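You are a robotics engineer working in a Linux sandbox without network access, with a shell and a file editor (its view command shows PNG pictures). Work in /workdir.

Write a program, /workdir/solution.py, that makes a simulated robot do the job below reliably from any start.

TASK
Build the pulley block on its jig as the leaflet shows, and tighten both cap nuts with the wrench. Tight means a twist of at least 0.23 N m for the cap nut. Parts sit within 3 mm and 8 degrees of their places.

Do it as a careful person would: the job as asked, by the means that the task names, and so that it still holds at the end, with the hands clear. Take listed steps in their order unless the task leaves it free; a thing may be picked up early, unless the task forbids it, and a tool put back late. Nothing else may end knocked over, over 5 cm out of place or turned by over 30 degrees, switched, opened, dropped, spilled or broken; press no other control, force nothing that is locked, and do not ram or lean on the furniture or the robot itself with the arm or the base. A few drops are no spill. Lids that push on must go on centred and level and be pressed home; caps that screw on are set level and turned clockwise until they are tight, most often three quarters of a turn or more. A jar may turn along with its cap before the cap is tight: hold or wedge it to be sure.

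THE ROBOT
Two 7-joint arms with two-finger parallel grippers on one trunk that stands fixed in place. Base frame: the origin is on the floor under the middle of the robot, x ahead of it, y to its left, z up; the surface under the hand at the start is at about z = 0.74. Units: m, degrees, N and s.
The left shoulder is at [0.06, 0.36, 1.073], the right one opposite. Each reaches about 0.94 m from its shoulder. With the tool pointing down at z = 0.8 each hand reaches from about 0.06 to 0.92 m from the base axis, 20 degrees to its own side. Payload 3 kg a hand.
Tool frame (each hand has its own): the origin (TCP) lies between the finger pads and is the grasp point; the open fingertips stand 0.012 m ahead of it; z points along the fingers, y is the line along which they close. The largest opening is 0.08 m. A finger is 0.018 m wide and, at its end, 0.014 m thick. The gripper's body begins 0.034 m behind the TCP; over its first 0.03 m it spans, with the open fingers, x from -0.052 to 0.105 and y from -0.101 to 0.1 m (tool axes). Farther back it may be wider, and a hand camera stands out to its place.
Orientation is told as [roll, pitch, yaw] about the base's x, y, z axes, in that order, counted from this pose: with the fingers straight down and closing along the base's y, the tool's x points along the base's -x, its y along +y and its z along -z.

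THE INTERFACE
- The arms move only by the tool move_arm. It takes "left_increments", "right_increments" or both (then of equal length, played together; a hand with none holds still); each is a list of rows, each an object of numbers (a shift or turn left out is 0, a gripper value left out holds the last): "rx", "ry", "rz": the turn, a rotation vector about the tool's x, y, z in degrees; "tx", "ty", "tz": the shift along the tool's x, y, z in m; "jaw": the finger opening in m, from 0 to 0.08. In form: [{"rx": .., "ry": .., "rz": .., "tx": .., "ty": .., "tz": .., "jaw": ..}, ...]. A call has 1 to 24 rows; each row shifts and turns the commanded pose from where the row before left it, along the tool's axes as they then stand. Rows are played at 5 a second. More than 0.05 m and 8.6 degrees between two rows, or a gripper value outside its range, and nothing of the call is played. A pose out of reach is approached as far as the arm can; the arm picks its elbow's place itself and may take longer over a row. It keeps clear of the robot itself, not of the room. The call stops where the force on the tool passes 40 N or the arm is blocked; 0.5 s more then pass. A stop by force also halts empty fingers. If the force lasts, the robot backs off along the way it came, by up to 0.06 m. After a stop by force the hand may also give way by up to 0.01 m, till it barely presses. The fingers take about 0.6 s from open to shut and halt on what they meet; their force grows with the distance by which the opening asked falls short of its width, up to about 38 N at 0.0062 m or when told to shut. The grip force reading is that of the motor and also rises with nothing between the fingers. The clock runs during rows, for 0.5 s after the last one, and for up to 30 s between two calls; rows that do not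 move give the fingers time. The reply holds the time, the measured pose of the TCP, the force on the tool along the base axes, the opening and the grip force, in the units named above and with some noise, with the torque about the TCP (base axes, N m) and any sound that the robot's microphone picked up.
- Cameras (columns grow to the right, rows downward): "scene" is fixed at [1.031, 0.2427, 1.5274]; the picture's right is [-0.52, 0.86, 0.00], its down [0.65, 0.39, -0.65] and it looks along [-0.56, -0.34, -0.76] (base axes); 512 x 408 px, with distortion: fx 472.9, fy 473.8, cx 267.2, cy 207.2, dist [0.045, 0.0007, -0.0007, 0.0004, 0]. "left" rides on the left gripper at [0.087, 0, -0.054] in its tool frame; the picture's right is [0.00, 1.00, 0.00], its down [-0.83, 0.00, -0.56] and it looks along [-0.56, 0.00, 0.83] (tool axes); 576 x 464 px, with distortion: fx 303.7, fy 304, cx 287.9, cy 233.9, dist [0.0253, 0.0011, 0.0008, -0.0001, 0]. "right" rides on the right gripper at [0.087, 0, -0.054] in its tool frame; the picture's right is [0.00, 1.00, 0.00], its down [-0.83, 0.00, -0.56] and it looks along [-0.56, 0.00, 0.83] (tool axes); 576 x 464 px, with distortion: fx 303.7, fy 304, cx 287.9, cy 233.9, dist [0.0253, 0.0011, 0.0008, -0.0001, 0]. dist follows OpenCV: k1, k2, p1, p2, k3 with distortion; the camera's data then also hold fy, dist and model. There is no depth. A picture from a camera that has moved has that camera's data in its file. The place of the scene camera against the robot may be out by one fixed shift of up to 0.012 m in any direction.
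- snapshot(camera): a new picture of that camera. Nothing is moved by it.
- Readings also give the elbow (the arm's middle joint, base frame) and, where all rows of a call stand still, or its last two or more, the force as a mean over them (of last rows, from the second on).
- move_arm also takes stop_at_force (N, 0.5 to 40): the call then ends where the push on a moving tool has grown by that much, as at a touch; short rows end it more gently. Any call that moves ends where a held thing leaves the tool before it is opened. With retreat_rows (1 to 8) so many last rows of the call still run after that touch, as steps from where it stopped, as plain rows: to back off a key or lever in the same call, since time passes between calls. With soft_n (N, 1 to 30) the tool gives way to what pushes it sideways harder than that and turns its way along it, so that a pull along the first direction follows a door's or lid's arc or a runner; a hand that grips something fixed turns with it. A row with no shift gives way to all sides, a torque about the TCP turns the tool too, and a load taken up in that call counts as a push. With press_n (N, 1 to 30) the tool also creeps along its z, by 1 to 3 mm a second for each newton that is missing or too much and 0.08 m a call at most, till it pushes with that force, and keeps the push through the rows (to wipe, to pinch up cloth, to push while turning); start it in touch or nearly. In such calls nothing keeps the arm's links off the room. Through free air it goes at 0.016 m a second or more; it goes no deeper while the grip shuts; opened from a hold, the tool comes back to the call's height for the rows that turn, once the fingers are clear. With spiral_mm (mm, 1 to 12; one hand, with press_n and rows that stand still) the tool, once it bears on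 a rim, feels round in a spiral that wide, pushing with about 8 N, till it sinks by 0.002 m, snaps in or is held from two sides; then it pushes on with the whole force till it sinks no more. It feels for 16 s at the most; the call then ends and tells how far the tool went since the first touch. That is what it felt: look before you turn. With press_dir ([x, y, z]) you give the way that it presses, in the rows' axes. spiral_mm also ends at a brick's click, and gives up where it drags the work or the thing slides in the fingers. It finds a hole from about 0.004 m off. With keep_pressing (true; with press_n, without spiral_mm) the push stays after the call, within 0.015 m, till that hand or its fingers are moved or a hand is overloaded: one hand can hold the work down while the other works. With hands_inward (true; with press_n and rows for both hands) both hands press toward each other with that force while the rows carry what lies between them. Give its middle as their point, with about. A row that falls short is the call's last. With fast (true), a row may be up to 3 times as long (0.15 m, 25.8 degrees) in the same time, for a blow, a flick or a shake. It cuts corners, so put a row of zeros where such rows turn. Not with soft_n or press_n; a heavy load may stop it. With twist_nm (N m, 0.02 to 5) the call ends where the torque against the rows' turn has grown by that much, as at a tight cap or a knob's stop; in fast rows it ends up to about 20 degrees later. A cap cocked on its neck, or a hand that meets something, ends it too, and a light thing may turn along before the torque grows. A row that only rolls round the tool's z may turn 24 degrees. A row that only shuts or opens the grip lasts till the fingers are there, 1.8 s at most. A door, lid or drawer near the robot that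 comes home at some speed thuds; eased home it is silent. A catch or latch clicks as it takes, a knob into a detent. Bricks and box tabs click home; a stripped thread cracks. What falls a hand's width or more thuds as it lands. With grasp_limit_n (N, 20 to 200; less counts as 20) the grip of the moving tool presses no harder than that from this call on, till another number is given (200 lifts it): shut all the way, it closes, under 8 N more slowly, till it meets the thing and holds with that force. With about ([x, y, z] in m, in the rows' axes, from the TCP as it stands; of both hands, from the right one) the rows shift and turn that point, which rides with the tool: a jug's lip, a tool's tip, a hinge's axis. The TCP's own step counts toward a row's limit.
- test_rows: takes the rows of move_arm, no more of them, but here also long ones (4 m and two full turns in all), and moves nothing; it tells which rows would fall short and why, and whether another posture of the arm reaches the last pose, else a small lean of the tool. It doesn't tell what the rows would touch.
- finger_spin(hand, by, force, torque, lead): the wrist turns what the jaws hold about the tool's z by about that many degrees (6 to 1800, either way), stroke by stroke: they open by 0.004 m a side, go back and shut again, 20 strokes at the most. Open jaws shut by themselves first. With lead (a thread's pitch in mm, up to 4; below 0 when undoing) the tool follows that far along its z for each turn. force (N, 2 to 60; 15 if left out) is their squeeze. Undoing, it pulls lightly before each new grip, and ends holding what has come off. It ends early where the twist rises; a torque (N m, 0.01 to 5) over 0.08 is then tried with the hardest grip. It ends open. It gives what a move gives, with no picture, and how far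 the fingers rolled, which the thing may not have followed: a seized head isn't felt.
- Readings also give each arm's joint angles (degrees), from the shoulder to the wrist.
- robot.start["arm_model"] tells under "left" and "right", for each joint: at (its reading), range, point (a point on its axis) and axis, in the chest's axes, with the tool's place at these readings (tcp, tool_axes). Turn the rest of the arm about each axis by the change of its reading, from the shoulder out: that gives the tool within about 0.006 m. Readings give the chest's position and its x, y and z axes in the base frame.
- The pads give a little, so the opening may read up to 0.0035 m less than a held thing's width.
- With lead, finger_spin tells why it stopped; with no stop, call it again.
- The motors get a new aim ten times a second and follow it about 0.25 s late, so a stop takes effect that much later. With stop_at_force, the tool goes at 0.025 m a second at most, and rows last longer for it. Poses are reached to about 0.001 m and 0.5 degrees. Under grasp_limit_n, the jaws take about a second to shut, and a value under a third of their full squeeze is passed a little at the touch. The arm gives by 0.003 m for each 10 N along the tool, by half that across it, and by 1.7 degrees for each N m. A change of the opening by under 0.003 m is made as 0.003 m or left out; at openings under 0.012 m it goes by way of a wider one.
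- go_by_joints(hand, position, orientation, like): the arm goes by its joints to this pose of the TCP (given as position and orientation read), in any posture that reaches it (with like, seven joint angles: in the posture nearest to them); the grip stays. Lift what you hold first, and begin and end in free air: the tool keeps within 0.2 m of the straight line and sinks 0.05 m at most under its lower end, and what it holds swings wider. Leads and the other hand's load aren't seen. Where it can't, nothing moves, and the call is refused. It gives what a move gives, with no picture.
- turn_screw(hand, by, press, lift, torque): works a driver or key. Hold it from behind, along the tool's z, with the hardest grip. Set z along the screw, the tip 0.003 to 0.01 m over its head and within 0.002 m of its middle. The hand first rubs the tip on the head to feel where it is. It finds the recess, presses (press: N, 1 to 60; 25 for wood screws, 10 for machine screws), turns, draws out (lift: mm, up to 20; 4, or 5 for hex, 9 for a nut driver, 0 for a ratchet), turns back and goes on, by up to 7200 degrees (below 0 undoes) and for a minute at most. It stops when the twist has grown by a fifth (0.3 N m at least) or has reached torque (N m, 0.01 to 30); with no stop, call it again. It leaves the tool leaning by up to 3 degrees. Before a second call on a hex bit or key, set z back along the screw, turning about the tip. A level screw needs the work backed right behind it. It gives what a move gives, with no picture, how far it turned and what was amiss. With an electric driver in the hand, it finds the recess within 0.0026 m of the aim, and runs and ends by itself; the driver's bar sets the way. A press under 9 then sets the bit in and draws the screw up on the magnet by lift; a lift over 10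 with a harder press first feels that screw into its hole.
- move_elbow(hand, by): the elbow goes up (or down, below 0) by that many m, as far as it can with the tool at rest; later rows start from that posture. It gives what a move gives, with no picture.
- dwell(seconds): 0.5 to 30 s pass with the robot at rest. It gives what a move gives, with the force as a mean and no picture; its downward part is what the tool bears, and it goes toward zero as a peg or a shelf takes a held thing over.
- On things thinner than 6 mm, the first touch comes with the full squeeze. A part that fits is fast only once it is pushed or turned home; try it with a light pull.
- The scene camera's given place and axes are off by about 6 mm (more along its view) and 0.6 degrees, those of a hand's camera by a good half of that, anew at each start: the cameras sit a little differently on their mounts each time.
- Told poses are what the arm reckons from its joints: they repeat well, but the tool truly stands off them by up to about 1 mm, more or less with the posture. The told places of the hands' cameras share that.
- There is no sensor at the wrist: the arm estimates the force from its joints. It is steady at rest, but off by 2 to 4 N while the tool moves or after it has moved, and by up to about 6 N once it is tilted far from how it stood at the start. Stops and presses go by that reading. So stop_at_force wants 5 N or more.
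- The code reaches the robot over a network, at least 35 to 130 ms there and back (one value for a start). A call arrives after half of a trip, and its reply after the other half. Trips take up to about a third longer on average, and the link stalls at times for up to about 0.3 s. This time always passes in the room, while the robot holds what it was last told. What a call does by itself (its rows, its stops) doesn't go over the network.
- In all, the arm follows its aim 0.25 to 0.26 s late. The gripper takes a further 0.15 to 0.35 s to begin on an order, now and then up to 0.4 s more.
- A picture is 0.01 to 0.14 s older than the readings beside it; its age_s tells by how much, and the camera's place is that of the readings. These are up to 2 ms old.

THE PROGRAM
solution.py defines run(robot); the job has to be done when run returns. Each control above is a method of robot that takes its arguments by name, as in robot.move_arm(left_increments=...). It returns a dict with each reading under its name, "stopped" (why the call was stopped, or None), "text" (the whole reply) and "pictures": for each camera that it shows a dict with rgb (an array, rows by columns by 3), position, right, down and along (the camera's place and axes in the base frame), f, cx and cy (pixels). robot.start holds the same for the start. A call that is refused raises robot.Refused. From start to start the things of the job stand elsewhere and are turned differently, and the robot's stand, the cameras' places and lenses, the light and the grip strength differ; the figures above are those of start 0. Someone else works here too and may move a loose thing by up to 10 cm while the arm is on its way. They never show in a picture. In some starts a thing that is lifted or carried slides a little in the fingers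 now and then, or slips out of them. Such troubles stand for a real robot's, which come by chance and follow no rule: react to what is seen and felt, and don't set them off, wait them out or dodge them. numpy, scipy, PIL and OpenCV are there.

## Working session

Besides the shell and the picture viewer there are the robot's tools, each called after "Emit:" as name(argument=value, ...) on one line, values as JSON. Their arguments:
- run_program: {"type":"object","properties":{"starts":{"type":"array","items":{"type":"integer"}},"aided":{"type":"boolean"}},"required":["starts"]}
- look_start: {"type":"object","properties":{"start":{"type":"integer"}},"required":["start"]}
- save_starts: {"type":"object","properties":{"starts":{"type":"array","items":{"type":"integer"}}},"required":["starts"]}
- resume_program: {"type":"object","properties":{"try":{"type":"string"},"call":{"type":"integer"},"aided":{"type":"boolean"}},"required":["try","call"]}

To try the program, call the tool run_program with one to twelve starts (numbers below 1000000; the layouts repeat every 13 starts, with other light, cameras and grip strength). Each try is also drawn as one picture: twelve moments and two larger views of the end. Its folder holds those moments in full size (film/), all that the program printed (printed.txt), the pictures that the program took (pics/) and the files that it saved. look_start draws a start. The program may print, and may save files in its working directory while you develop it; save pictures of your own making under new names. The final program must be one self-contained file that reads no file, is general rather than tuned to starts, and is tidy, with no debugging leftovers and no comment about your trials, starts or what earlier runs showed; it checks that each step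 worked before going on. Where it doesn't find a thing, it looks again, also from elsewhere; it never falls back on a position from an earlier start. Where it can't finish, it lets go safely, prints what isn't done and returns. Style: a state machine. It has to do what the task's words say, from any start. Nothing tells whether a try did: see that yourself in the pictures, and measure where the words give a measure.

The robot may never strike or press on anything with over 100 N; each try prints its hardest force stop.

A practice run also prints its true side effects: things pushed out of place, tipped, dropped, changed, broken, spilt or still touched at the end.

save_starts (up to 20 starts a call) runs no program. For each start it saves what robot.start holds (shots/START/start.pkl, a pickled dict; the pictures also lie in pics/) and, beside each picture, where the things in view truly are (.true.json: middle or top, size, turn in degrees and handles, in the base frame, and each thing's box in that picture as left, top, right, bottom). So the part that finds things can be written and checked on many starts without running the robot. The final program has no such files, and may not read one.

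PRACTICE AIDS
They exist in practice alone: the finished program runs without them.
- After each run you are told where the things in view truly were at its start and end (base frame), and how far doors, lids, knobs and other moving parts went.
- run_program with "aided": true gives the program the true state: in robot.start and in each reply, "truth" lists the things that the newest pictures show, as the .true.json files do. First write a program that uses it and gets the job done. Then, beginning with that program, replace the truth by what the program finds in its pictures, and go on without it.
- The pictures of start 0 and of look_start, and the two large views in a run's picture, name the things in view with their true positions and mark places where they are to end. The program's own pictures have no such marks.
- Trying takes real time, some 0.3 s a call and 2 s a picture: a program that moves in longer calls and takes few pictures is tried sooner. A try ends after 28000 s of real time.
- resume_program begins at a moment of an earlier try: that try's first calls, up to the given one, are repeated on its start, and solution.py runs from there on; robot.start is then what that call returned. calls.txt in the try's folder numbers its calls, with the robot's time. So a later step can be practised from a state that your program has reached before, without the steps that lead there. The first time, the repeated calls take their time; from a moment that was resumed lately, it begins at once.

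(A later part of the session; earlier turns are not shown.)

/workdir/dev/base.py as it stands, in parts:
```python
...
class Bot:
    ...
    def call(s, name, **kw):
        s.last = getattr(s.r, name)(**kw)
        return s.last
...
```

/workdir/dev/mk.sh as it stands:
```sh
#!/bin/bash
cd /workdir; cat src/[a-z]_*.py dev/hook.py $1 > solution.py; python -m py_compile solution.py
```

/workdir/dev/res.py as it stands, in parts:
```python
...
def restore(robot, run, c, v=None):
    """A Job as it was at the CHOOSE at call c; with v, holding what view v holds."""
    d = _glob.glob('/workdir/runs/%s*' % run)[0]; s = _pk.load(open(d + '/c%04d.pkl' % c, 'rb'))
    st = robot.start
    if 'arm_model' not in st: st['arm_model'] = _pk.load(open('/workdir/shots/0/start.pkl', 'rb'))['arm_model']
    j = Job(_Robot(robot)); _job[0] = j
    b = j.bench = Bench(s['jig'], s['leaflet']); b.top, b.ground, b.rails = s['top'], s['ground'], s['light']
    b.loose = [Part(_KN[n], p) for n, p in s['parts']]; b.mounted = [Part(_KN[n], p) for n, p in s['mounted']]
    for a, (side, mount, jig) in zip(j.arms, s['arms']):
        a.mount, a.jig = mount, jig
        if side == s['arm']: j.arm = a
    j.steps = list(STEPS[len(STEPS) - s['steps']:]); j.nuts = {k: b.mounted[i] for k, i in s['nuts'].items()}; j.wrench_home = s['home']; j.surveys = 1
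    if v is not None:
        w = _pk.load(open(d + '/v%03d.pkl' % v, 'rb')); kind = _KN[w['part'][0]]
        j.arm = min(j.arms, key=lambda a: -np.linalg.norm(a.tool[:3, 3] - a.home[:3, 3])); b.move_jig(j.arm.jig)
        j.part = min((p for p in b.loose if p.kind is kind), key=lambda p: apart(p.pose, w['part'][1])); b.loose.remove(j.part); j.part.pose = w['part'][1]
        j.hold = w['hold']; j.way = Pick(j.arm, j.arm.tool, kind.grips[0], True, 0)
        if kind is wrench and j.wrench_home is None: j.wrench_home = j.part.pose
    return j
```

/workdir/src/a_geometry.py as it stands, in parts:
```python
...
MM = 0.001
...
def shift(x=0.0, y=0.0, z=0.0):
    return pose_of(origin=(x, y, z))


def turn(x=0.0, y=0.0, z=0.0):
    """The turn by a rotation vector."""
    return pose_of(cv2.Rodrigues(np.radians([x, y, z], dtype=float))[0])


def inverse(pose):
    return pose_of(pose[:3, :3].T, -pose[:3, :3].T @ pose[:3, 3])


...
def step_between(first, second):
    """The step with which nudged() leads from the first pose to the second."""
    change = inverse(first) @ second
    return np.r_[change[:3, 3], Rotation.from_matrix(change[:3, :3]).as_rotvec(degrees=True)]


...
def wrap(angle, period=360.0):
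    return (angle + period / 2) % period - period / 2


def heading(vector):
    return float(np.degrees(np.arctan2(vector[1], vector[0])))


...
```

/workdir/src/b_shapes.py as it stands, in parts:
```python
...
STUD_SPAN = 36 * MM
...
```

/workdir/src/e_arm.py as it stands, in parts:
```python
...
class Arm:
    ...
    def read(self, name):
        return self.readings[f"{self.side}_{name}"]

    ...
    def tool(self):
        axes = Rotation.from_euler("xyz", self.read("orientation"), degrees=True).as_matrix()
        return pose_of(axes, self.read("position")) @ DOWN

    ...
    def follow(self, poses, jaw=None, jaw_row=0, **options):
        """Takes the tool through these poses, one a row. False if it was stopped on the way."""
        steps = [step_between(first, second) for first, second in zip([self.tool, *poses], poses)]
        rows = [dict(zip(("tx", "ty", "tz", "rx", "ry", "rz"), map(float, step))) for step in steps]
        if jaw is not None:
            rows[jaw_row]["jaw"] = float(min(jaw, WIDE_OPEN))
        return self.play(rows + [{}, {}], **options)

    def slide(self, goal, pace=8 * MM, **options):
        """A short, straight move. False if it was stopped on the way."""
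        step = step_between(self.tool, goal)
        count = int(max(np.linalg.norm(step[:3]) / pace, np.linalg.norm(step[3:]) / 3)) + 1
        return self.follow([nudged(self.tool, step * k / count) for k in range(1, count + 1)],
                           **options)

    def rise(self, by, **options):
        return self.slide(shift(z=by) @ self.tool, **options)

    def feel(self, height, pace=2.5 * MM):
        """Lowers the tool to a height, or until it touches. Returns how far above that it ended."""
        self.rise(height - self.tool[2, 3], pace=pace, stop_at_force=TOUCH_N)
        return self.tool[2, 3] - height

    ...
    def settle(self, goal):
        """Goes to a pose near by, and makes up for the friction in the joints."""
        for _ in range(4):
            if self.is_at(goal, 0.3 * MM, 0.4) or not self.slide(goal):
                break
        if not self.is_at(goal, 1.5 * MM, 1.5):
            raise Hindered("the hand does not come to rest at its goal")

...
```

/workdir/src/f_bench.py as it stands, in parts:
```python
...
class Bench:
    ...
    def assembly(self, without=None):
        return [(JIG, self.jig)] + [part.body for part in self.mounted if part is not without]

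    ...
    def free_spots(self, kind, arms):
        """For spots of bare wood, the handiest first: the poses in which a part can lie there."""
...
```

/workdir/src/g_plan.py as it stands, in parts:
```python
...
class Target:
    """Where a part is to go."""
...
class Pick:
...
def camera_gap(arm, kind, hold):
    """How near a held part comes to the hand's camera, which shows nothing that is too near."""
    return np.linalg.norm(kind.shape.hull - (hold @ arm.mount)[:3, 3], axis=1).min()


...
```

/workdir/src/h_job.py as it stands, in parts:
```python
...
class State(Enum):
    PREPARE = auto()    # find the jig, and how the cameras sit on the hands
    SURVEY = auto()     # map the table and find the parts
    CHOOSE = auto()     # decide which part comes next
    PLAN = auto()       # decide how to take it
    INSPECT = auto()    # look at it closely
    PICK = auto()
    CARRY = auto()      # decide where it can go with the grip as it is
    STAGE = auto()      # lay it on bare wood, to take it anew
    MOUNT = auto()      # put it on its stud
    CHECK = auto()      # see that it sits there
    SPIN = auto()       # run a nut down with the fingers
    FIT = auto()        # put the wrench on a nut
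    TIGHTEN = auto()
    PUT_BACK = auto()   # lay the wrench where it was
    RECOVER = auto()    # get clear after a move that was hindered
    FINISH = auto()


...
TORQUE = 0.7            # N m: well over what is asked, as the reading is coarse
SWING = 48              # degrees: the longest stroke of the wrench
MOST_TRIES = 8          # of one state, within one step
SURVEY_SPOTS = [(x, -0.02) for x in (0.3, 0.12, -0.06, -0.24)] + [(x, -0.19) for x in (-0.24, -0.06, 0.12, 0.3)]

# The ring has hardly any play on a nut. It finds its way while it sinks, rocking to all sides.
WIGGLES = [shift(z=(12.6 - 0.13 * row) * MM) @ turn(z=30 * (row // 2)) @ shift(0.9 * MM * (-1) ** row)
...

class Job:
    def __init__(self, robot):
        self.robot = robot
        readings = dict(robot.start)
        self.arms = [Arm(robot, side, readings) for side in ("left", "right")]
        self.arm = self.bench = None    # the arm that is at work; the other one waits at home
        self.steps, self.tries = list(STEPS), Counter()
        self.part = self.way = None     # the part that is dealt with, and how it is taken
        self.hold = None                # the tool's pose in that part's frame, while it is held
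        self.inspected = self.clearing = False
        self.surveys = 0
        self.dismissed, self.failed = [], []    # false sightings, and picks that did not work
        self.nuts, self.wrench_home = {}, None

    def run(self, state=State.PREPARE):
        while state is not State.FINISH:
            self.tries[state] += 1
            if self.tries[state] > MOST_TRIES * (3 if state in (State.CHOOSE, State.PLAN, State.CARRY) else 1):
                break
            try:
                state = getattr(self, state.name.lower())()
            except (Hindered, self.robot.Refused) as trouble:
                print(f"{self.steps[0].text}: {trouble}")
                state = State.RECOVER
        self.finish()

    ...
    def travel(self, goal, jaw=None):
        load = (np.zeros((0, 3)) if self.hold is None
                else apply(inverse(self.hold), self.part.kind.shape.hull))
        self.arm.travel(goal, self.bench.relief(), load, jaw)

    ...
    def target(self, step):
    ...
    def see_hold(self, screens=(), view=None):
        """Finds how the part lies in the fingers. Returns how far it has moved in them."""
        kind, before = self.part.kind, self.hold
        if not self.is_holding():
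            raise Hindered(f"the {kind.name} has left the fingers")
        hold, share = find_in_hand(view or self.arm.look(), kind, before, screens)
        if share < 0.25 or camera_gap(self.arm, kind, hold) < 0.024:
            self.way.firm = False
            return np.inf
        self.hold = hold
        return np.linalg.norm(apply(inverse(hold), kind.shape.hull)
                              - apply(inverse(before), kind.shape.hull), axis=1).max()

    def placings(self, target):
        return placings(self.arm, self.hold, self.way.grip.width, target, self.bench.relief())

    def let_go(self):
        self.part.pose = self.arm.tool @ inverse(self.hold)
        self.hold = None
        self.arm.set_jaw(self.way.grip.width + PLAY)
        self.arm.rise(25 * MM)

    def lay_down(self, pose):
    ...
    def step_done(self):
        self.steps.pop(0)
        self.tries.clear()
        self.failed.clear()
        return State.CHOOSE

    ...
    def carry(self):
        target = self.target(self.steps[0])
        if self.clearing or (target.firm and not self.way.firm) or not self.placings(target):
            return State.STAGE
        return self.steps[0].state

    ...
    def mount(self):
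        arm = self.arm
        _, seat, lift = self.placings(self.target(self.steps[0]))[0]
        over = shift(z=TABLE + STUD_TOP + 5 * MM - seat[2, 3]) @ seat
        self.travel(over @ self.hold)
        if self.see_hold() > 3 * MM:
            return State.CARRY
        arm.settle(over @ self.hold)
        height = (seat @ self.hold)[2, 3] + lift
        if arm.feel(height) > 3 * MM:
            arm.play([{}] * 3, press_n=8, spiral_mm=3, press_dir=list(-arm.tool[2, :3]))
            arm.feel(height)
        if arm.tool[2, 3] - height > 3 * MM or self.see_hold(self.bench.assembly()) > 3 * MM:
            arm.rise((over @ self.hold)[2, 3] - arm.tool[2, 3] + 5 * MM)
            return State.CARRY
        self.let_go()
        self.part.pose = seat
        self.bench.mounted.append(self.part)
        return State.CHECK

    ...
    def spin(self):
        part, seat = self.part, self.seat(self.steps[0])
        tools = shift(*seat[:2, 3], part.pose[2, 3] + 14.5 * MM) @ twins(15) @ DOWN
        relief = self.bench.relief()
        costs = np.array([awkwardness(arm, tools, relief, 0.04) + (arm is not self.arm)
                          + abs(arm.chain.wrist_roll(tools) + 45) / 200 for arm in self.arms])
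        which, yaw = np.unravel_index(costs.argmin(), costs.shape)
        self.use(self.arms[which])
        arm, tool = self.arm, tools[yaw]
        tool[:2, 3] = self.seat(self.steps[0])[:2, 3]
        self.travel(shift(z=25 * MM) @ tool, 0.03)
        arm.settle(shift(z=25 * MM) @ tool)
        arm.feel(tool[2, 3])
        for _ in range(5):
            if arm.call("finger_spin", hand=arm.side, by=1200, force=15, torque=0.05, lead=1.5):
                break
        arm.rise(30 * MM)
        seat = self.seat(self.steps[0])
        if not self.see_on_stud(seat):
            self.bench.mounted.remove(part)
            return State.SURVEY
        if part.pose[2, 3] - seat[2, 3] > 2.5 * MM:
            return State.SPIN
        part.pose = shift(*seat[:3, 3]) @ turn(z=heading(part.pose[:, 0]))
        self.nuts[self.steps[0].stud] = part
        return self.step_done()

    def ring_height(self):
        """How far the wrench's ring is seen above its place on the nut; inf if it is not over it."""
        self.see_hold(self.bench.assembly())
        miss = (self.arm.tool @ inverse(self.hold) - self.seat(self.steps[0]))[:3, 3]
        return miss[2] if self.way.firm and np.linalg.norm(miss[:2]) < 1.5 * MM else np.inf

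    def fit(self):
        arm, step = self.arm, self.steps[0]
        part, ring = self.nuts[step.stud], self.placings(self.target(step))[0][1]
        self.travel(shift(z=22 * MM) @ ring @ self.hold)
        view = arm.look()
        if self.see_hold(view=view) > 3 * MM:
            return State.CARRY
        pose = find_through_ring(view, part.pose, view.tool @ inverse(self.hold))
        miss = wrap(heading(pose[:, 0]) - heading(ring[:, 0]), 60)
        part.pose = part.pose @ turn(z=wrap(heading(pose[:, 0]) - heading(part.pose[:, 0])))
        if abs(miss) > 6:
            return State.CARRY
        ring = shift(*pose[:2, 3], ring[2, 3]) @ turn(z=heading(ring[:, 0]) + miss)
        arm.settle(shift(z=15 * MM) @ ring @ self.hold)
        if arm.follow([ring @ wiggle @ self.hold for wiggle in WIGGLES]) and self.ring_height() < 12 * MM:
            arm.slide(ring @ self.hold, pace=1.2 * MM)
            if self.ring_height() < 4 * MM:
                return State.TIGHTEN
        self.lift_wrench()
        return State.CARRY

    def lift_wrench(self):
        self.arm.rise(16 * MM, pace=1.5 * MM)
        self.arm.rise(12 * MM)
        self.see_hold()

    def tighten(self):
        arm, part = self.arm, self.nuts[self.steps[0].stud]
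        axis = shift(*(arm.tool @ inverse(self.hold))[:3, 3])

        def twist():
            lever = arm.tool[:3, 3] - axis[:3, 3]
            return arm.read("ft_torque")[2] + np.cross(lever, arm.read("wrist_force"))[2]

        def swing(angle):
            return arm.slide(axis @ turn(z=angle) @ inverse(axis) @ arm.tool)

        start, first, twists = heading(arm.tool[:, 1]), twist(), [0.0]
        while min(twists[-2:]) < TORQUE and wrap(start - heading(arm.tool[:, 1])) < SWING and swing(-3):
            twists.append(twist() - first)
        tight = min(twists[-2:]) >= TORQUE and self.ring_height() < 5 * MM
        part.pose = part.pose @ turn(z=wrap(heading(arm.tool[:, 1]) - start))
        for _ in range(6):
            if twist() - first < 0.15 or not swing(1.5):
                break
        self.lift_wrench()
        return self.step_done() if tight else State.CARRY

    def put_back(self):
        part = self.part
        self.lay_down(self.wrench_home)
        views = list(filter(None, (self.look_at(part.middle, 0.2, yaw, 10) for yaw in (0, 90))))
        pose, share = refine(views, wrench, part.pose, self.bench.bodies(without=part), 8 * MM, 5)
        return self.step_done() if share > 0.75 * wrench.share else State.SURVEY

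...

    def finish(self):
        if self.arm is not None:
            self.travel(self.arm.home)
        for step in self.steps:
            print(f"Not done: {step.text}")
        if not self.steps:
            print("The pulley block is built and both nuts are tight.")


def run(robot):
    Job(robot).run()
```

```bash
cd /workdir && grep -v "hand v" runs/019_start1/log.txt | cut -c1-200
```

```text
   ring 0.36 (604.1 -130.5 72.9 y164.0 t0.7) [ 4.9 -6.3 -4. ] [-0.04 -0.13  0.56] true[0, 0, 2] y78.0 t0
TRY start twist 0.9 tool (534.3 -110.9 78.2 y-16.5 t177.8) flex [-0.11 -1.17 -0.4  -0.45 -0.17  0.9 ]
   ring 0.41 (604.1 -130.4 72.9 y164.1 t1.3) [ 4.2 -4.3 -3.7] [ 0.05 -0.14  0.27] true[0, 0, 2] y78.0 t0
TRY 1 twist 0.49 tool (534.2 -111.0 78.2 y-16.1 t177.9) flex [-0.17 -0.81 -0.48 -0.99 -0.23  0.61]
   ring 0.49 (604.1 -130.2 73.0 y164.8 t1.4) [ 4.7 -0.9 -3.3] [ 0.01 -0.06  0.13] true[0, 0, 2] y78.0 t0
TRY 2 twist 0.11 tool (533.9 -111.7 78.1 y-15.1 t177.9) flex [-0.21 -0.54 -0.42 -1.09 -0.24  0.32]
   ring 0.65 (604.0 -129.9 73.1 y165.4 t1.5) [ 4.5  0.5 -3.1] [-0.04 -0.07  0.15] true[0, 0, 2] y78.0 t0
TRY 3 twist 0.03 tool (533.6 -112.1 78.3 y-14.5 t177.9) flex [-0.2  -0.51 -0.47 -1.16 -0.28  0.35]
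   ring 0.7 (603.9 -130.2 73.2 y166.4 t1.5) [ 4.8  0.  -2.8] [0.04 0.05 0.17] true[0, 0, 2] y78.0 t0
TRY 4 twist 0.09 tool (533.3 -113.6 78.3 y-13.5 t177.9) flex [-0.2  -0.46 -0.54 -1.23 -0.44  0.31]
   ring 0.95 (604.1 -130.2 73.5 y167.5 t1.5) [ 4.3  0.  -2. ] [0.05 0.   0.16] true[0, 0, 2] y78.0 t0
TRY 5 twist 0.09 tool (533.1 -114.9 78.3 y-12.4 t177.9) flex [-0.19 -0.44 -0.54 -1.28 -0.5   0.31]
   ring 1.03 (603.8 -130.3 73.5 y166.1 t1.8) [ 4.2  0.  -1.8] [ 0.07 -0.09  0.18] true[0, 0, 2] y78.0 t0
TRY mid twist 0.11 tool (533.2 -113.5 78.6 y-13.7 t178.3) flex [-0.19 -0.43 -0.51 -1.22 -0.49  0.28]
   ring 3.18 (603.9 -130.2 75.7 y166.0 t2.2) [ 4.  -0.1 -3.2] [ 0.07 -0.01  0.06] true[0, 0, 2] y78.0 t0
TRY up twist -0.0 tool (533.4 -113.1 81.8 y-13.8 t177.9) flex [-0.21 -0.32 -1.19 -1.66 -0.85  0.2 ]
   ring 6.82 (604.0 -130.3 79.3 y166.1 t2.5) [ 4.   0.7 -1.9] [-0.12  0.04  0.17] true[0, 0, 2] y78.0 t0
TRY up twist 0.05 tool (533.4 -113.4 85.7 y-13.6 t178.1) flex [-0.23 -0.27 -1.44 -1.74 -1.02  0.14]
   ring 11.29 (604.0 -130.3 83.8 y165.9 t1.3) [ 3.3 -1.2 -2.5] [0.07 0.01 0.06] true[0, 0, 2] y78.0 t0
TRY up twist 0.09 tool (533.5 -113.0 90.2 y-13.8 t178.0) flex [-0.22 -0.11 -1.47 -0.08 -1.13  0.08]
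   ring 15.91 (603.4 -130.8 88.4 y165.7 t0.8) [ 1.5 -0.7 -1. ] [ 0.09  0.22 -0.05] true[0, 0, 2] y78.0 t0
TRY up twist -0.03 tool (532.9 -113.4 94.5 y-13.9 t178.0) flex [-0.26 -0.12 -1.4   0.23 -0.91  0.08]
```

```bash
cd /workdir && python - <<'E'
s=open('src/h_job.py').read()
old=s[s.index("# The ring has hardly any play"):s.index("class Job:")]
new='''
def rocking(start, end, reach, angle, rows=20):
    """Small poses that go from one height to another, swaying to all sides and turning to and fro.

    The wrench's ring has hardly any play: moved straight, it catches on a nut and jams there.
    """
    return [shift(z=height) @ turn(z=30 * (row // 2)) @ shift(reach * (-1) ** row)
            @ turn(z=angle * np.sin(0.9 * row) - 30 * (row // 2))
            for row, height in enumerate(np.linspace(start, end, rows))] + [shift(z=end)]


'''
s=s.replace(old,new)
s=s.replace('''    TIGHTEN = auto()
''','''    TIGHTEN = auto()
    LIFT_OFF = auto()   # take the wrench off the nut
''')
old=s[s.index("        arm.settle(shift(z=15 * MM) @ ring @ self.hold)"):s.index("    def put_back(")]
new='''        arm.settle(shift(z=15 * MM) @ ring @ self.hold)
        for start, end, reach, deep_enough in ((12.8, 8.8, 0.9, 12), (8, 0.5, 0.3, 4)):
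            arm.follow([ring @ sway @ self.hold for sway in rocking(start * MM, end * MM, reach * MM, 2)])
            if self.ring_height() > deep_enough * MM:
                return State.LIFT_OFF
        return State.TIGHTEN

    def tighten(self):
        arm, part = self.arm, self.nuts[self.steps[0].stud]
        axis = shift(*(arm.tool @ inverse(self.hold))[:3, 3])

        def twist():
            lever = arm.tool[:3, 3] - axis[:3, 3]
            return arm.read("ft_torque")[2] + np.cross(lever, arm.read("wrist_force"))[2]

        def swing(angle):
            return arm.slide(axis @ turn(z=angle) @ inverse(axis) @ arm.tool)

        start, first, twists = heading(arm.tool[:, 1]), twist(), [0.0]
        while min(twists[-2:]) < TORQUE and wrap(start - heading(arm.tool[:, 1])) < SWING and swing(-3):
            twists.append(twist() - first)
        self.tight = min(twists[-2:]) >= TORQUE and self.ring_height() < 5 * MM
        part.pose = part.pose @ turn(z=wrap(heading(arm.tool[:, 1]) - start))
        swing(2 + 2 * np.clip(twists[-1], 0, 1.5))
        return State.LIFT_OFF

    def lift_off(self):
        arm, hold = self.arm, self.hold
        for _ in range(5):
            pose = arm.tool @ inverse(self.hold)
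            ring = shift(*pose[:3, 3]) @ turn(z=heading(pose[:, 0]))
            arm.follow([ring @ sway @ hold for sway in rocking(0, 7.5 * MM, 0.5 * MM, 1.5)])
            if self.ring_height() > 14 * MM:
                break
        arm.rise(12 * MM, pace=4 * MM)
        self.see_hold()
        tight, self.tight = self.tight, False
        return self.step_done() if tight else State.CARRY

'''
s=s.replace(old,new)
s=s.replace("self.inspected = self.clearing = False","self.inspected = self.clearing = self.tight = False")
old=s[s.index("    def finish(self):"):s.index("def run(robot)")]
new='''    def set_aside(self):
        """Lays what is still held on bare wood, and opens the hand in any case."""
        for poses in itertools.islice(self.bench.free_spots(self.part.kind, self.arms), 60):
            for _, pose, _ in self.placings(Target(poses)):
                return self.lay_down(pose)
        self.let_go()

    def go_home(self):
        if self.hold is not None:
            self.let_go()
        self.travel(self.arm.home)

    def finish(self):
        for action, is_due in ((self.set_aside, self.hold is not None), (self.go_home, self.arm)):
            try:
                if is_due:
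                    action()
            except (Hindered, self.robot.Refused) as trouble:
                print(f"While leaving off: {trouble}")
        for step in self.steps:
            print(f"Not done: {step.text}")
        if not self.steps:
            print("The pulley block is built and both nuts are tight.")


'''
s=s.replace(old,new)
open('src/h_job.py','w').write(s)
E
cat > dev/x1.py <<'E'
def run(robot):
    j = restore(robot, '015', 456, 139)
    for k, p in j.nuts.items(): p.pose = shift(*(j.bench.jig @ shift(k * STUD_SPAN, 0, 64.5 * MM))[:3, 3]) @ turn(z=heading(p.pose[:, 0]))
    j.run(State.CARRY)
E
bash dev/mk.sh "dev/res.py dev/x1.py"
```

```text
(no output)
```

Emit:
resume_program(try="015_start1", call=473, aided=true)

```text
start 1: the program ran to its end; ended at 1946 s after 244 calls; force stops 0; side effects: none; picture: runs/020_start1/film.png
truly, at the start (base frame, m): long axle sleeve middle [0.875, -0.053, 0.758], turned -159.0 degrees; nylon sheave middle [0.749, 0.01, 0.748], turned -25.0 degrees; short collar middle [0.545, -0.227, 0.746], turned 81.0 degrees; nylon sheave middle [0.627, -0.055, 0.748], turned 159.0 degrees; short collar middle [0.675, -0.233, 0.746], turned -40.0 degrees; divider disc middle [0.502, 0.0, 0.748], turned 175.0 degrees; cheek plate middle [0.34, 0.035, 0.752], turned 180.0 degrees; lifting hook middle [0.414, -0.098, 0.747], turned -162.0 degrees; cap nut middle [0.547, 0.092, 0.748], turned -121.0 degrees; cap nut middle [0.572, 0.044, 0.748], turned -176.0 degrees; leaflet middle [0.506, -0.37, 0.873], turned -177.0 degrees; wrench middle [0.385, -0.19, 0.755], turned -180.0 degrees
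truly, at the end (base frame, m): nylon sheave middle [0.676, -0.131, 0.792], turned 155.0 degrees; nylon sheave middle [0.676, -0.131, 0.772], turned -24.0 degrees; short collar middle [0.604, -0.13, 0.77], turned 160.0 degrees; divider disc middle [0.676, -0.13, 0.782], turned 40.0 degrees; cheek plate middle [0.64, -0.131, 0.803], turned 0.0 degrees; lifting hook middle [0.566, -0.128, 0.782], turned -179.0 degrees; cap nut middle [0.604, -0.13, 0.815], turned 83.0 degrees; cap nut middle [0.676, -0.13, 0.815], turned -67.0 degrees; leaflet middle [0.506, -0.37, 0.873], turned -177.0 degrees
The pulley block is built and both nuts are tight.
```

```bash
cd /workdir && cut -c1-200 runs/020_start1/log.txt | head -70
```

```text
FIT wrench call 0 t0 v0
   hand v0 [ 0.85  4.   -0.07] mid [ 0.15 -0.17  2.33] sh 0.55 w 16.9 true[0, -2, -2] y-156.0 t4
FIT wrench call 2 t1473 v1
   hand v1 [-0.23 -0.3  -0.06] mid [-0.97 -0.01  0.76] sh 0.7 w 16.9 true[1, -1, -2] y-156.0 t0
   through v1 [ 0.17 -0.03  0.03  0.    0.   -1.3 ] (603.9 -130.3 64.5 y-159.0 t0.0) true[0, 0, 0] y111.0 t0
   hand v2 [-0.04  0.78 -0.21] mid [-0.04  0.06  0.08] sh 0.74 w 16.9 true[1, -2, -2] y-158.0 t1
   ring 10.03 (604.2 -130.5 82.5 y-158.9 t0.8) [ 0.2 -0.7 -1.8] [-0.1  -0.1  -0.01] true[0, 0, 2] y112.0 t0
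   hand v3 [0.01 0.19 0.16] mid [ 0.03 -0.07  0.07] sh 0.72 w 16.9 true[1, -1, -2] y-158.0 t0
   ring 1.31 (604.0 -130.4 73.8 y-159.1 t0.3) [ 3.7  1.6 -1.3] [-0.04  0.14 -0.04] true[0, 0, 2] y112.0 t0
TIGHTEN wrench call 9 t1490 v4
   hand v4 [ 0.17  1.21 -0.54] mid [0.35 0.36 1.76] sh 0.62 w 16.9 true[0, -2, 0] y170.0 t0
   ring 1.05 (604.2 -130.3 73.5 y168.9 t1.3) [ 5.6 -8.5 -2.7] [ 0.06 -0.14  0.38] true[0, 0, 2] y83.0 t0
LIFT_OFF wrench call 22 t1510 v5
   hand v5 [-0.09 -0.79  0.67] mid [-0.08 -0.3  -0.83] sh 0.64 w 16.9 true[0, -2, -1] y173.0 t2
   ring 6.78 (604.1 -130.1 79.3 y171.5 t1.2) [ 4.9 -3.  -3.2] [ 0.06  0.05 -0.23] true[0, 0, 2] y83.0 t0
   hand v6 [-0.   -0.78 -0.19] mid [-0.06  0.05 -0.66] sh 0.71 w 16.9 true[0, -2, -1] y172.0 t1
   ring 14.56 (603.7 -130.2 87.1 y170.9 t1.2) [ 4.5 -0.7 -2.3] [-0.01  0.08 -0.08] true[0, 0, 2] y83.0 t0
   hand v7 [-0.04 -0.22  0.01] mid [-0.02 -0.03 -0.29] sh 0.69 w 16.9 true[0, -1, -1] y172.0 t1
STAGE wrench call 28 t1524 v8
   hand v8 [-0.01  0.08  0.02] mid [ 0.02 -0.04  0.08] sh 0.75 w 16.9 true[1, -2, -1] y-149.0 t0
      ! 35 move_arm {'stop_at_force': 6.5} stopped in row 9 (left hand): the force on the tool changed by as much as was asked; the commanded pose now lies on the row's line, as far along as the tool 
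   feel short 2.61 (660.4 9.9 13.4 y30.3 t175.5) [-0.1 -0.6 -0.3]
INSPECT wrench call 37 t1540 v9
   seen v11 [('(721.3 45.6 5.9 y-149.5 t1.6)', 'true[1, -1, 0] y-149.0 t1')]
   plan ('right', '(659.3 9.1 13.5 y30.5 t180.0)', np.float64(0.4), np.True_) 
PICK wrench call 47 t1566 v12
   refine v12 [ 0.26  0.36 -0.23] [ 0.99 -0.31 -0.33] sh 0.55 true[2, -2, -1] y-149.0 t1
   feel short -0.4 (659.2 9.3 12.6 y30.3 t179.8) [ 0.5  1.4 -2.4]
   hand v13 [-1.04 -0.44  0.35] mid [ 0.6  -0.92 -0.69] sh 0.58 w 16.9 true[1, -1, -1] y-149.0 t1
FIT wrench call 56 t1587 v14
   hand v14 [0.1  0.05 0.16] mid [-0.   -0.17  0.09] sh 0.48 w 16.9 true[0, 3, -2] y-2.0 t1
   through v14 [-0.05 -0.02  0.11  0.    0.    0.37] (676.2 -130.3 64.6 y176.9 t0.0) true[0, 0, 1] y146.0 t0
   hand v15 [-0.93  1.87  0.14] mid [ 0.07 -0.02  0.98] sh 0.54 w 16.9 true[0, 2, -1] y-2.0 t2
   ring 11.48 (676.1 -129.9 84.0 y-3.5 t2.4) [-1.  -0.8 -3.5] [ 0.16  0.55 -0.21] true[0, 0, 3] y148.0 t0
   hand v16 [-0.03  0.75  0.1 ] mid [ 0.02 -0.03  0.1 ] sh 0.55 w 16.9 true[0, 2, -1] y-2.0 t1
   ring 1.49 (675.9 -130.2 74.0 y-3.2 t0.7) [-3.8  0.7 -3.5] [ 0.05  0.2  -0.19] true[0, 0, 3] y148.0 t0
TIGHTEN wrench call 64 t1610 v17
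LIFT_OFF wrench call 82 t1635 v17
   hand v17 [ 0.6  -0.11 -0.24] mid [ 0.03  0.15 -0.15] sh 0.58 w 16.9 true[1, 1, -1] y-51.0 t1
   ring 9.98 (676.2 -130.0 82.5 y-51.9 t0.5) [-3.4  1.6 -3.6] [ 0.19  0.3  -0.27] true[0, 0, 3] y99.0 t0
   hand v18 [ 0.01 -0.13  0.08] mid [-0.02 -0.02 -0.37] sh 0.61 w 16.9 true[2, 2, -2] y-51.0 t1
   ring 17.51 (676.5 -131.1 90.0 y-51.9 t0.7) [-0.8  0.5 -4.3] [-0.03  0.33 -0.13] true[0, 0, 3] y98.0 t0
   hand v19 [ 0.14  0.02 -0.05] mid [ 0.02  0.05 -0.05] sh 0.59 w 16.9 true[1, 1, -1] y-51.0 t1
FIT wrench call 88 t1650 v20
   hand v20 [0.57 3.88 0.01] mid [-0.65 -0.14  3.  ] sh 0.63 w 16.9 true[-1, -2, -1] y127.0 t4
FIT wrench call 91 t1658 v21
   hand v21 [ 0.02 -0.08 -0.01] mid [-0.03  0.01 -0.13] sh 0.6 w 16.9 true[-1, -1, -2] y128.0 t0
   through v21 [0.45 0.03 0.05 0.   0.   1.54] (675.9 -130.0 64.5 y127.8 t0.0) true[0, 0, 1] y98.0 t0
   hand v22 [-0.06  0.59  0.06] mid [ 0.04 -0.06  0.37] sh 0.6 w 16.9 true[-2, -1, -2] y129.0 t1
   ring 10.07 (676.0 -130.0 82.6 y127.5 t0.7) [ 1.6 -2.2 -5.6] [ 0.09  0.35 -0.08] true[0, 0, 3] y99.0 t0
   hand v23 [ 0.05  0.36 -0.01] mid [0.12 0.   0.29] sh 0.57 w 16.9 true[-1, -2, -1] y129.0 t0
   ring 0.72 (676.1 -130.2 73.2 y128.0 t0.5) [ 1.1 -2.  -4.4] [-0.11  0.19 -0.19] true[0, 0, 3] y99.0 t0
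TIGHTEN wrench call 99 t1676 v24
LIFT_OFF wrench call 117 t1701 v24
   hand v24 [-0.15  0.17 -0.44] mid [0.06 0.61 0.33] sh 0.57 w 16.9 true[-1, 0, -1] y80.0 t0
   ring 6.49 (676.0 -130.2 79.0 y79.4 t0.4) [-1.2 -2.8 -4.3] [-0.1   0.28 -0.16] true[0, 0, 3] y50.0 t0
   hand v25 [ 0.41  0.11 -0.02] mid [ 0.04 -0.09  0.05] sh 0.54 w 16.9 true[-2, 0, -1] y81.0 t0
   ring 14.69 (676.3 -129.8 87.2 y80.0 t0.4) [-0.7 -1.9 -4.4] [-0.07  0.13 -0.13] true[0, 0, 3] y50.0 t0
   hand v26 [-0.17 -0.02  0.01] mid [ 0.01  0.02 -0.08] sh 0.55 w 16.9 true[-2, 0, -1] y81.0 t0
FIT wrench call 123 t1716 v27
   hand v27 [ 0.06 -0.06 -0.03] mid [-0.02  0.03 -0.1 ] sh 0.52 w 16.9 true[-2, 0, -1] y78.0 t1
   through v27 [0.38 0.07 0.09 0.   0.   2.13] (676.2 -129.9 64.6 y79.2 t0.0) true[0, 0, 1] y50.0 t0
   hand v28 [ 0.21  1.   -0.08] mid [-0.06 -0.    0.11] sh 0.52 w 16.9 true[-2, 0, -1] y80.0 t1
   ring 10.16 (676.1 -130.2 82.7 y79.4 t0.7) [ 0.8 -1.4 -4.4] [ 0.2   0.31 -0.17] true[0, 0, 3] y50.0 t0
   hand v29 [-0.14  0.1   0.08] mid [0.01 0.02 0.02] sh 0.54 w 16.9 true[-2, 0, -1] y80.0 t1
   ring 1.0 (676.0 -130.2 73.5 y79.1 t0.4) [-0.6 -2.4 -4.4] [ 0.13  0.27 -0.15] true[0, 0, 3] y49.0 t0
TIGHTEN wrench call 131 t1734 v30
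LIFT_OFF wrench call 149 t1759 v30
   hand v30 [ 0.1  -0.08  0.28] mid [-0.06 -0.38 -0.06] sh 0.6 w 16.9 true[-1, 2, -1] y31.0 t0
   ring 7.14 (676.2 -130.2 79.6 y29.5 t0.4) [-3.8 -0.6 -5.5] [ 0.02  0.4  -0.4 ] true[0, 0, 3] y1.0 t0
```

```bash
cd /workdir && cut -c1-200 runs/020_start1/log.txt | tail -n +71 | grep -v "hand v"; grep -n "nut" runs/015_start1/printed.txt | head
```

```text
   ring 15.38 (676.6 -130.0 87.9 y29.4 t0.1) [-1.1  0.  -3.4] [ 0.04  0.25 -0.29] true[0, 0, 3] y1.0 t0
FIT wrench call 155 t1773 v33
   through v33 [ 0.15  0.05 -0.    0.    0.   -4.97] (676.3 -130.2 64.5 y23.4 t0.0) true[0, 0, 1] y1.0 t0
   ring 11.56 (676.0 -130.3 84.1 y23.3 t3.5) [ 0.  -0.6 -4. ] [ 0.22  0.23 -0.1 ] true[0, 0, 3] y-5.0 t0
   ring 0.83 (675.7 -130.3 73.3 y23.4 t0.1) [-4.2 -0.9 -3.3] [ 0.1   0.24 -0.39] true[0, 0, 3] y-6.0 t0
TIGHTEN wrench call 165 t1794 v36
LIFT_OFF wrench call 183 t1819 v36
   ring 9.02 (675.7 -130.2 81.5 y-24.1 t0.1) [-6.3  0.7 -5.4] [ 0.17  0.07 -0.26] true[0, 0, 2] y-53.0 t0
   ring 17.84 (676.7 -129.6 90.3 y-24.3 t0.2) [-1.1  0.8 -4.5] [ 0.03  0.14 -0.2 ] true[0, 0, 2] y-53.0 t0
FIT wrench call 189 t1833 v39
FIT wrench call 191 t1838 v40
   through v40 [0.12 0.26 0.09 0.   0.   4.03] (676.4 -130.1 64.6 y-22.9 t0.0) true[0, 0, 0] y-53.0 t0
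   ring 13.27 (676.2 -130.2 85.8 y36.9 t2.8) [-4.9 -2.4 -2.6] [ 0.26  0.46 -0.1 ] true[0, 0, 2] y-53.0 t0
LIFT_OFF wrench call 199 t1853 v42
   ring inf (677.8 -129.4 98.4 y37.1 t4.5) [-1.1 -0.7 -4.7] [ 0.25  0.17 -0.26] true[0, 0, 2] y-53.0 t0
FIT wrench call 203 t1862 v44
   through v44 [-0.06  0.19 -0.02  0.    0.    0.18] (676.2 -130.1 64.5 y-22.7 t0.0) true[0, 0, 0] y-53.0 t0
   ring 10.3 (676.1 -130.5 82.8 y37.0 t2.2) [-2.9  1.7 -3.7] [ 0.04 -0.04 -0.36] true[0, 0, 2] y-53.0 t0
   ring 1.81 (675.7 -130.4 74.3 y37.7 t1.3) [-3.6 -2.5 -5.1] [ 0.33  0.2  -0.21] true[0, 0, 2] y-53.0 t0
TIGHTEN wrench call 213 t1882 v47
   ring 2.21 (675.4 -130.4 74.7 y19.4 t1.1) [-5.9  5.  -4.7] [0.1  0.21 0.19] true[0, 0, 2] y-67.0 t0
LIFT_OFF wrench call 222 t1894 v48
   ring 10.16 (675.6 -130.7 82.7 y19.9 t0.3) [-1.9  2.9 -5.1] [-0.12  0.24 -0.46] true[0, 0, 2] y-67.0 t0
   ring inf (675.7 -129.1 90.6 y18.4 t0.3) [-1.5 -0.6 -3.9] [ 0.09 -0.03 -0.3 ] true[0, 0, 2] y-67.0 t0
PUT_BACK wrench call 228 t1908 v51
      ! 236 move_arm {'stop_at_force': 6.5} stopped in row 7 (right hand): the force on the tool changed by as much as was asked; the commanded pose now lies on the row's line, as far along as the too
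   feel short 7.15 (412.7 -188.9 25.4 y-1.1 t150.4) [-0.2  0.2 -2.5]
   refine v53 [1.1  0.83 0.39] [-1.07  0.24  0.24] sh 0.59 true[1, -1, -1] y-179.0 t2
FINISH wrench call 243 t1940 v54
2:tightening the nut over the sheaves: the wrench has left the fingers
3:Not done: tightening the nut over the sheaves
```

View /workdir/runs/020_start1/film.png

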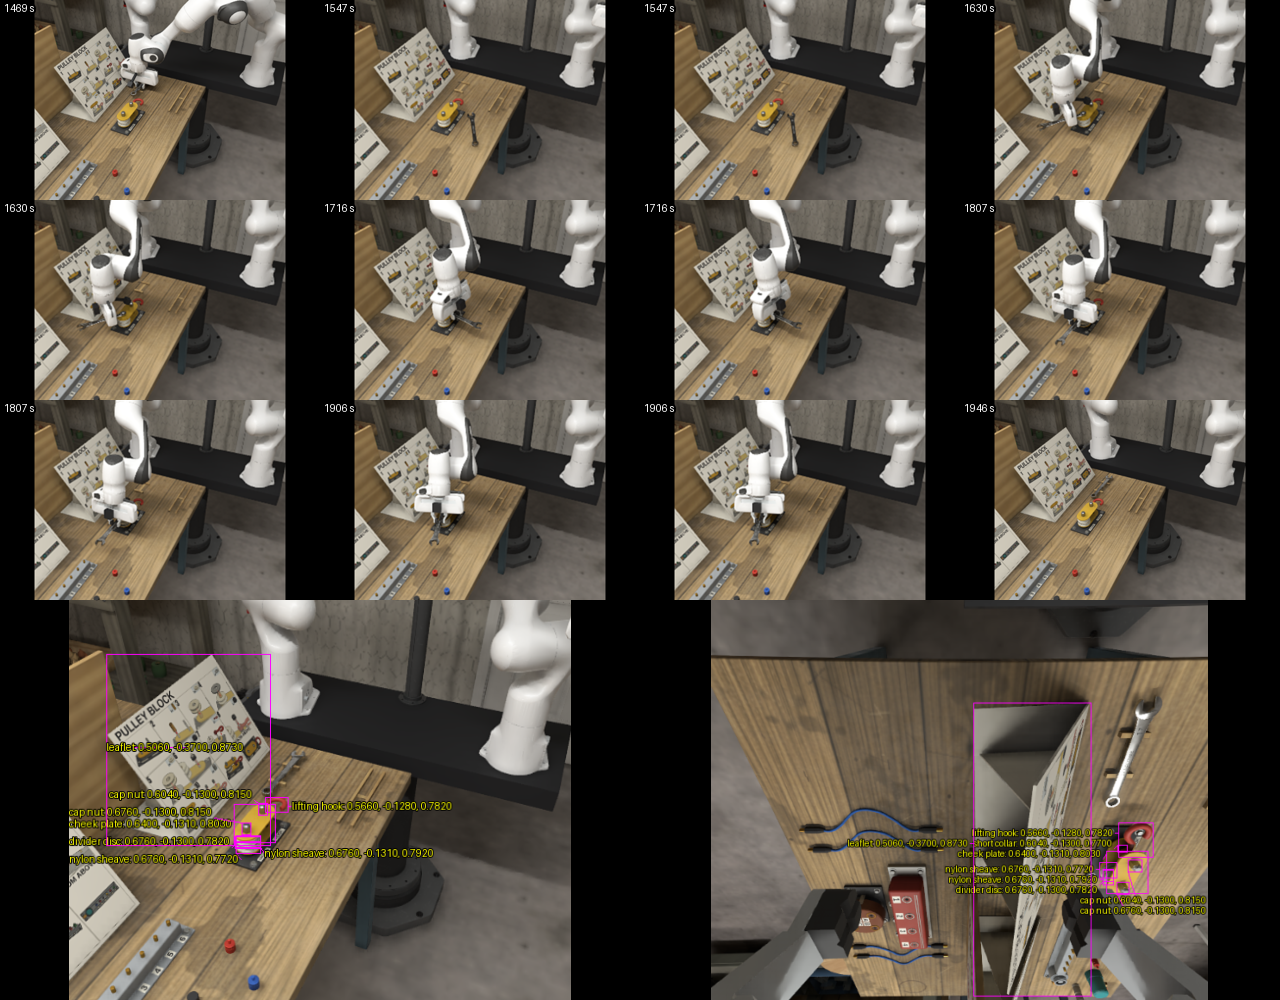

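```bash
cd /workdir && cut -c1-110 runs/020_start1/log.txt | tail -n +69 | grep -E "hand v|^[A-Z]"; sed -n '60,128p' runs/015_start1/log.txt | grep -E "hand v|EXC|!|RECOV" | cut -c1-170
```

```text
   hand v30 [ 0.1  -0.08  0.28] mid [-0.06 -0.38 -0.06] sh 0.6 w 16.9 true[-1, 2, -1] y31.0 t0
   hand v31 [0.06 0.11 0.01] mid [ 0.03 -0.03  0.02] sh 0.55 w 16.9 true[-1, 2, -1] y31.0 t0
   hand v32 [-0.09  0.    0.01] mid [ 0.01  0.01 -0.06] sh 0.53 w 16.9 true[-1, 2, -2] y31.0 t0
FIT wrench call 155 t1773 v33
   hand v33 [ 0.07 -0.   -0.03] mid [-0.01  0.02  0.03] sh 0.53 w 16.9 true[-2, 2, -1] y30.0 t0
   hand v34 [-0.02  3.22 -0.05] mid [0.58 0.06 2.22] sh 0.51 w 16.9 true[-1, 2, 0] y24.0 t3
   hand v35 [ 0.14  0.2  -0.09] mid [-0.03  0.13  0.12] sh 0.48 w 16.9 true[-1, 2, 0] y24.0 t1
TIGHTEN wrench call 165 t1794 v36
LIFT_OFF wrench call 183 t1819 v36
   hand v36 [ 0.04  0.21 -0.2 ] mid [ 0.05  0.09 -0.32] sh 0.51 w 16.9 true[1, 2, -1] y-23.0 t0
   hand v37 [-0.04 -0.03  0.03] mid [-0.03 -0.   -0.14] sh 0.51 w 16.9 true[1, 1, 0] y-23.0 t0
   hand v38 [ 0.03 -0.16  0.03] mid [-0.08 -0.04 -0.29] sh 0.54 w 16.9 true[0, 2, -1] y-23.0 t0
FIT wrench call 189 t1833 v39
   hand v39 [-0.23  4.08  0.16] mid [ 1.01 -0.04  3.94] sh 0.4 w 16.6 true[-1, 1, 1] y34.0 t2
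FIT wrench call 191 t1838 v40
   hand v40 [0.11 0.03 0.06] mid [-0.02 -0.13  0.14] sh 0.41 w 16.6 true[-1, 2, 2] y34.0 t2
   hand v41 [-0.56  2.75  0.23] mid [-0.09 -0.03  0.26] sh 0.47 w 16.6 true[-1, 2, 0] y38.0 t2
LIFT_OFF wrench call 199 t1853 v42
   hand v42 [ 0.22  4.42 -0.08] mid [0.49 0.19 2.41] sh 0.44 w 16.6 true[-2, 1, 0] y38.0 t4
   hand v43 [-0.15 -0.37 -0.49] mid [-0.36  0.82 -0.43] sh 0.46 w 16.6 true[-1, 1, -1] y38.0 t4
FIT wrench call 203 t1862 v44
   hand v44 [-0.09 -0.21 -0.13] mid [-0.21  0.25 -0.25] sh 0.43 w 16.6 true[-1, 0, -1] y38.0 t0
   hand v45 [0.21 2.4  0.21] mid [ 1.41 -0.29  2.26] sh 0.45 w 16.6 true[-1, 1, 0] y38.0 t1
   hand v46 [ 0.1   1.25 -0.24] mid [0.36 0.38 0.54] sh 0.5 w 16.6 true[0, 0, 2] y38.0 t0
TIGHTEN wrench call 213 t1882 v47
   hand v47 [-0.69 -0.02 -1.13] mid [ 0.19  0.08 -0.11] sh 0.53 w 16.9 true[0, 1, 1] y20.0 t0
LIFT_OFF wrench call 222 t1894 v48
   hand v48 [0.61 0.11 1.55] mid [ 0.05 -0.87 -0.3 ] sh 0.49 w 16.6 true[-1, 2, 0] y21.0 t1
   hand v49 [ 0.51 -0.33 -0.41] mid [ 1.5   0.21 -1.08] sh 0.39 w 16.6 true[1, 2, 1] y20.0 t1
   hand v50 [-0.21 -0.31  0.18] mid [ 1.6   0.01 -1.37] sh 0.36 w 16.6 true[2, 2, 0] y20.0 t1
PUT_BACK wrench call 228 t1908 v51
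   hand v51 [ 0.37  3.12 -0.51] mid [-5.22  0.14 -2.65] sh 0.43 w 16.6 true[3, -1, -4] y-179.0 t1
FINISH wrench call 243 t1940 v54
   hand v57 [-0.11 -0.13 -0.2 ] mid [ 0.1  -0.03  0.63] sh 0.43 w 21.1 true[0, 0, 0] y-40.0 t0
   hand v58 [-0.03 -0.13 -0.06] mid [-1.85 -0.02  0.95] sh 0.56 w 21.1 true[0, 1, 2] y155.0 t0
   hand v59 [-0.03 -0.14 -0.08] mid [ 1.47  0.01 -0.68] sh 0.35 w 21.1 true[0, 0, 1] y155.0 t1
   hand v66 [-0.12 -0.48  0.33] mid [-0.06  0.09  0.44] sh 0.5 w 26.5 true[-2, 0, 0] y-163.0 t1
   hand v67 [ 0.06 -0.49  0.08] mid [-0.17  0.08  0.5 ] sh 0.52 w 26.5 true[-2, 1, 1] y-179.0 t1
   hand v68 [-0.18 -0.19  0.16] mid [ 0.11 -0.14 -0.12] sh 0.43 w 26.5 true[-2, 0, 0] y-180.0 t1
   hand v75 [ 0.09  0.18 -0.  ] mid [-1.11 -0.08  0.15] sh 0.49 w 20.3 true[-1, 1, 1] y81.0 t0
      ! 247 move_arm {} stopped in row 12 (right hand): the held thing left the tool; the commanded pose is now the measured one
   EXC Hindered('stopped in row 12 (right hand): the held thing left the tool; the commanded pose is now the measured one') 
RECOVER collar call 247 t529 v76
   hand v96 [-0.02  0.63  0.03] mid [-1.85 -0.07  1.5 ] sh 0.61 w 20.3 true[0, 3, 2] y-36.0 t180
   hand v97 [0.01 0.34 0.03] mid [-0.35  0.02  0.27] sh 0.51 w 20.3 true[0, -3, 2] y144.0 t179
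      ! 308 move_arm {'stop_at_force': 6.5} stopped in row 6 (right hand): the force on the tool changed by as much as was asked; the commanded pose now lies on the row's
      ! 309 move_arm {'press_n': 8, 'spiral_mm': 3, 'press_dir': [np.float64(0.01745240643728351), np.float64(-0.0034901197721058427), np.float64(0.999841603742075)]} the
   hand v98 [0.12 0.29 0.01] mid [-0.39  0.32  0.07] sh 0.5 w 20.3 true[0, -3, 2] y144.0 t179
   hand v105 [-0.02 -0.15  0.02] mid [-0.32 -0.06 -0.1 ] sh 0.82 w 57.7 true[-1, 0, 1] y180.0 t0
   hand v106 [-0.03  0.15 -0.02] mid [ 0.03 -0.02 -0.03] sh 0.78 w 57.7 true[0, 0, 0] y0.0 t0
```

```bash
cd /workdir && python - <<'E'
s=open('src/h_job.py').read()
s=s.replace('''MOST_TRIES = 8          # of one state, within one step
''','''MOST_TRIES = {State.CHOOSE: 40, State.PLAN: 40, State.CARRY: 40, State.FIT: 24, State.LIFT_OFF: 20,
              State.INSPECT: 14, State.TIGHTEN: 10}     # within one step; 8 for the other states
''')
s=s.replace("MOST_TRIES * (3 if state in (State.CHOOSE, State.PLAN, State.CARRY) else 1)","MOST_TRIES.get(state, 8)")
s=s.replace('''        if share < 0.25 or camera_gap(self.arm, kind, hold) < 0.024:
            self.way.firm = False
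            return np.inf
        self.hold = hold
''','''        if share < 0.25:
            self.way.firm = False
            return np.inf
        self.hold = hold
''')
s=s.replace('''        if self.clearing or (target.firm and not self.way.firm) or not self.placings(target):
            return State.STAGE
''','''        slipped = np.linalg.norm(step_between(self.way.tool, self.part.pose @ self.hold)[3:])
        firm = self.way.firm and slipped < 14 and camera_gap(self.arm, self.part.kind, self.hold) > 0.026
        if self.clearing or (target.firm and not firm) or not self.placings(target):
            return State.STAGE
''')
s=s.replace('''        for _ in range(5):
            if arm.call("finger_spin", hand=arm.side, by=1200, force=15, torque=0.05, lead=1.5):
                break
''','''        for _ in range(9):
            stopped = arm.call("finger_spin", hand=arm.side, by=1200, force=15, torque=0.07, lead=1.5)
            stops = stops + 1 if stopped and arm.readings["fingers rolled"] < 45 else 0
            if stops == 2:
                break
''').replace('''        arm.feel(tool[2, 3])
        for _ in range(9)''','''        arm.feel(tool[2, 3])
        stops = 0
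        for _ in range(9)''')
s=s.replace("return miss[2] if self.way.firm and np.linalg.norm(miss[:2]) < 1.5 * MM else np.inf","return miss[2] if seen and np.linalg.norm(miss[:2]) < 2 * MM else np.inf").replace('''        self.see_hold(self.bench.assembly())
        miss =''','''        seen = np.isfinite(self.see_hold(self.bench.assembly()))
        miss =''')
open('src/h_job.py','w').write(s)
s=open('dev/res.py').read()
s=s.replace("j.way = Pick(j.arm, j.arm.tool,","j.way = Pick(j.arm, j.part.pose @ j.hold,")
open('dev/res.py','w').write(s)
E
grep -rn "fingers rolled" runs/*/printed.txt | head -3 | cut -c1-1500; bash dev/mk.sh
```

```text
(no output)
```

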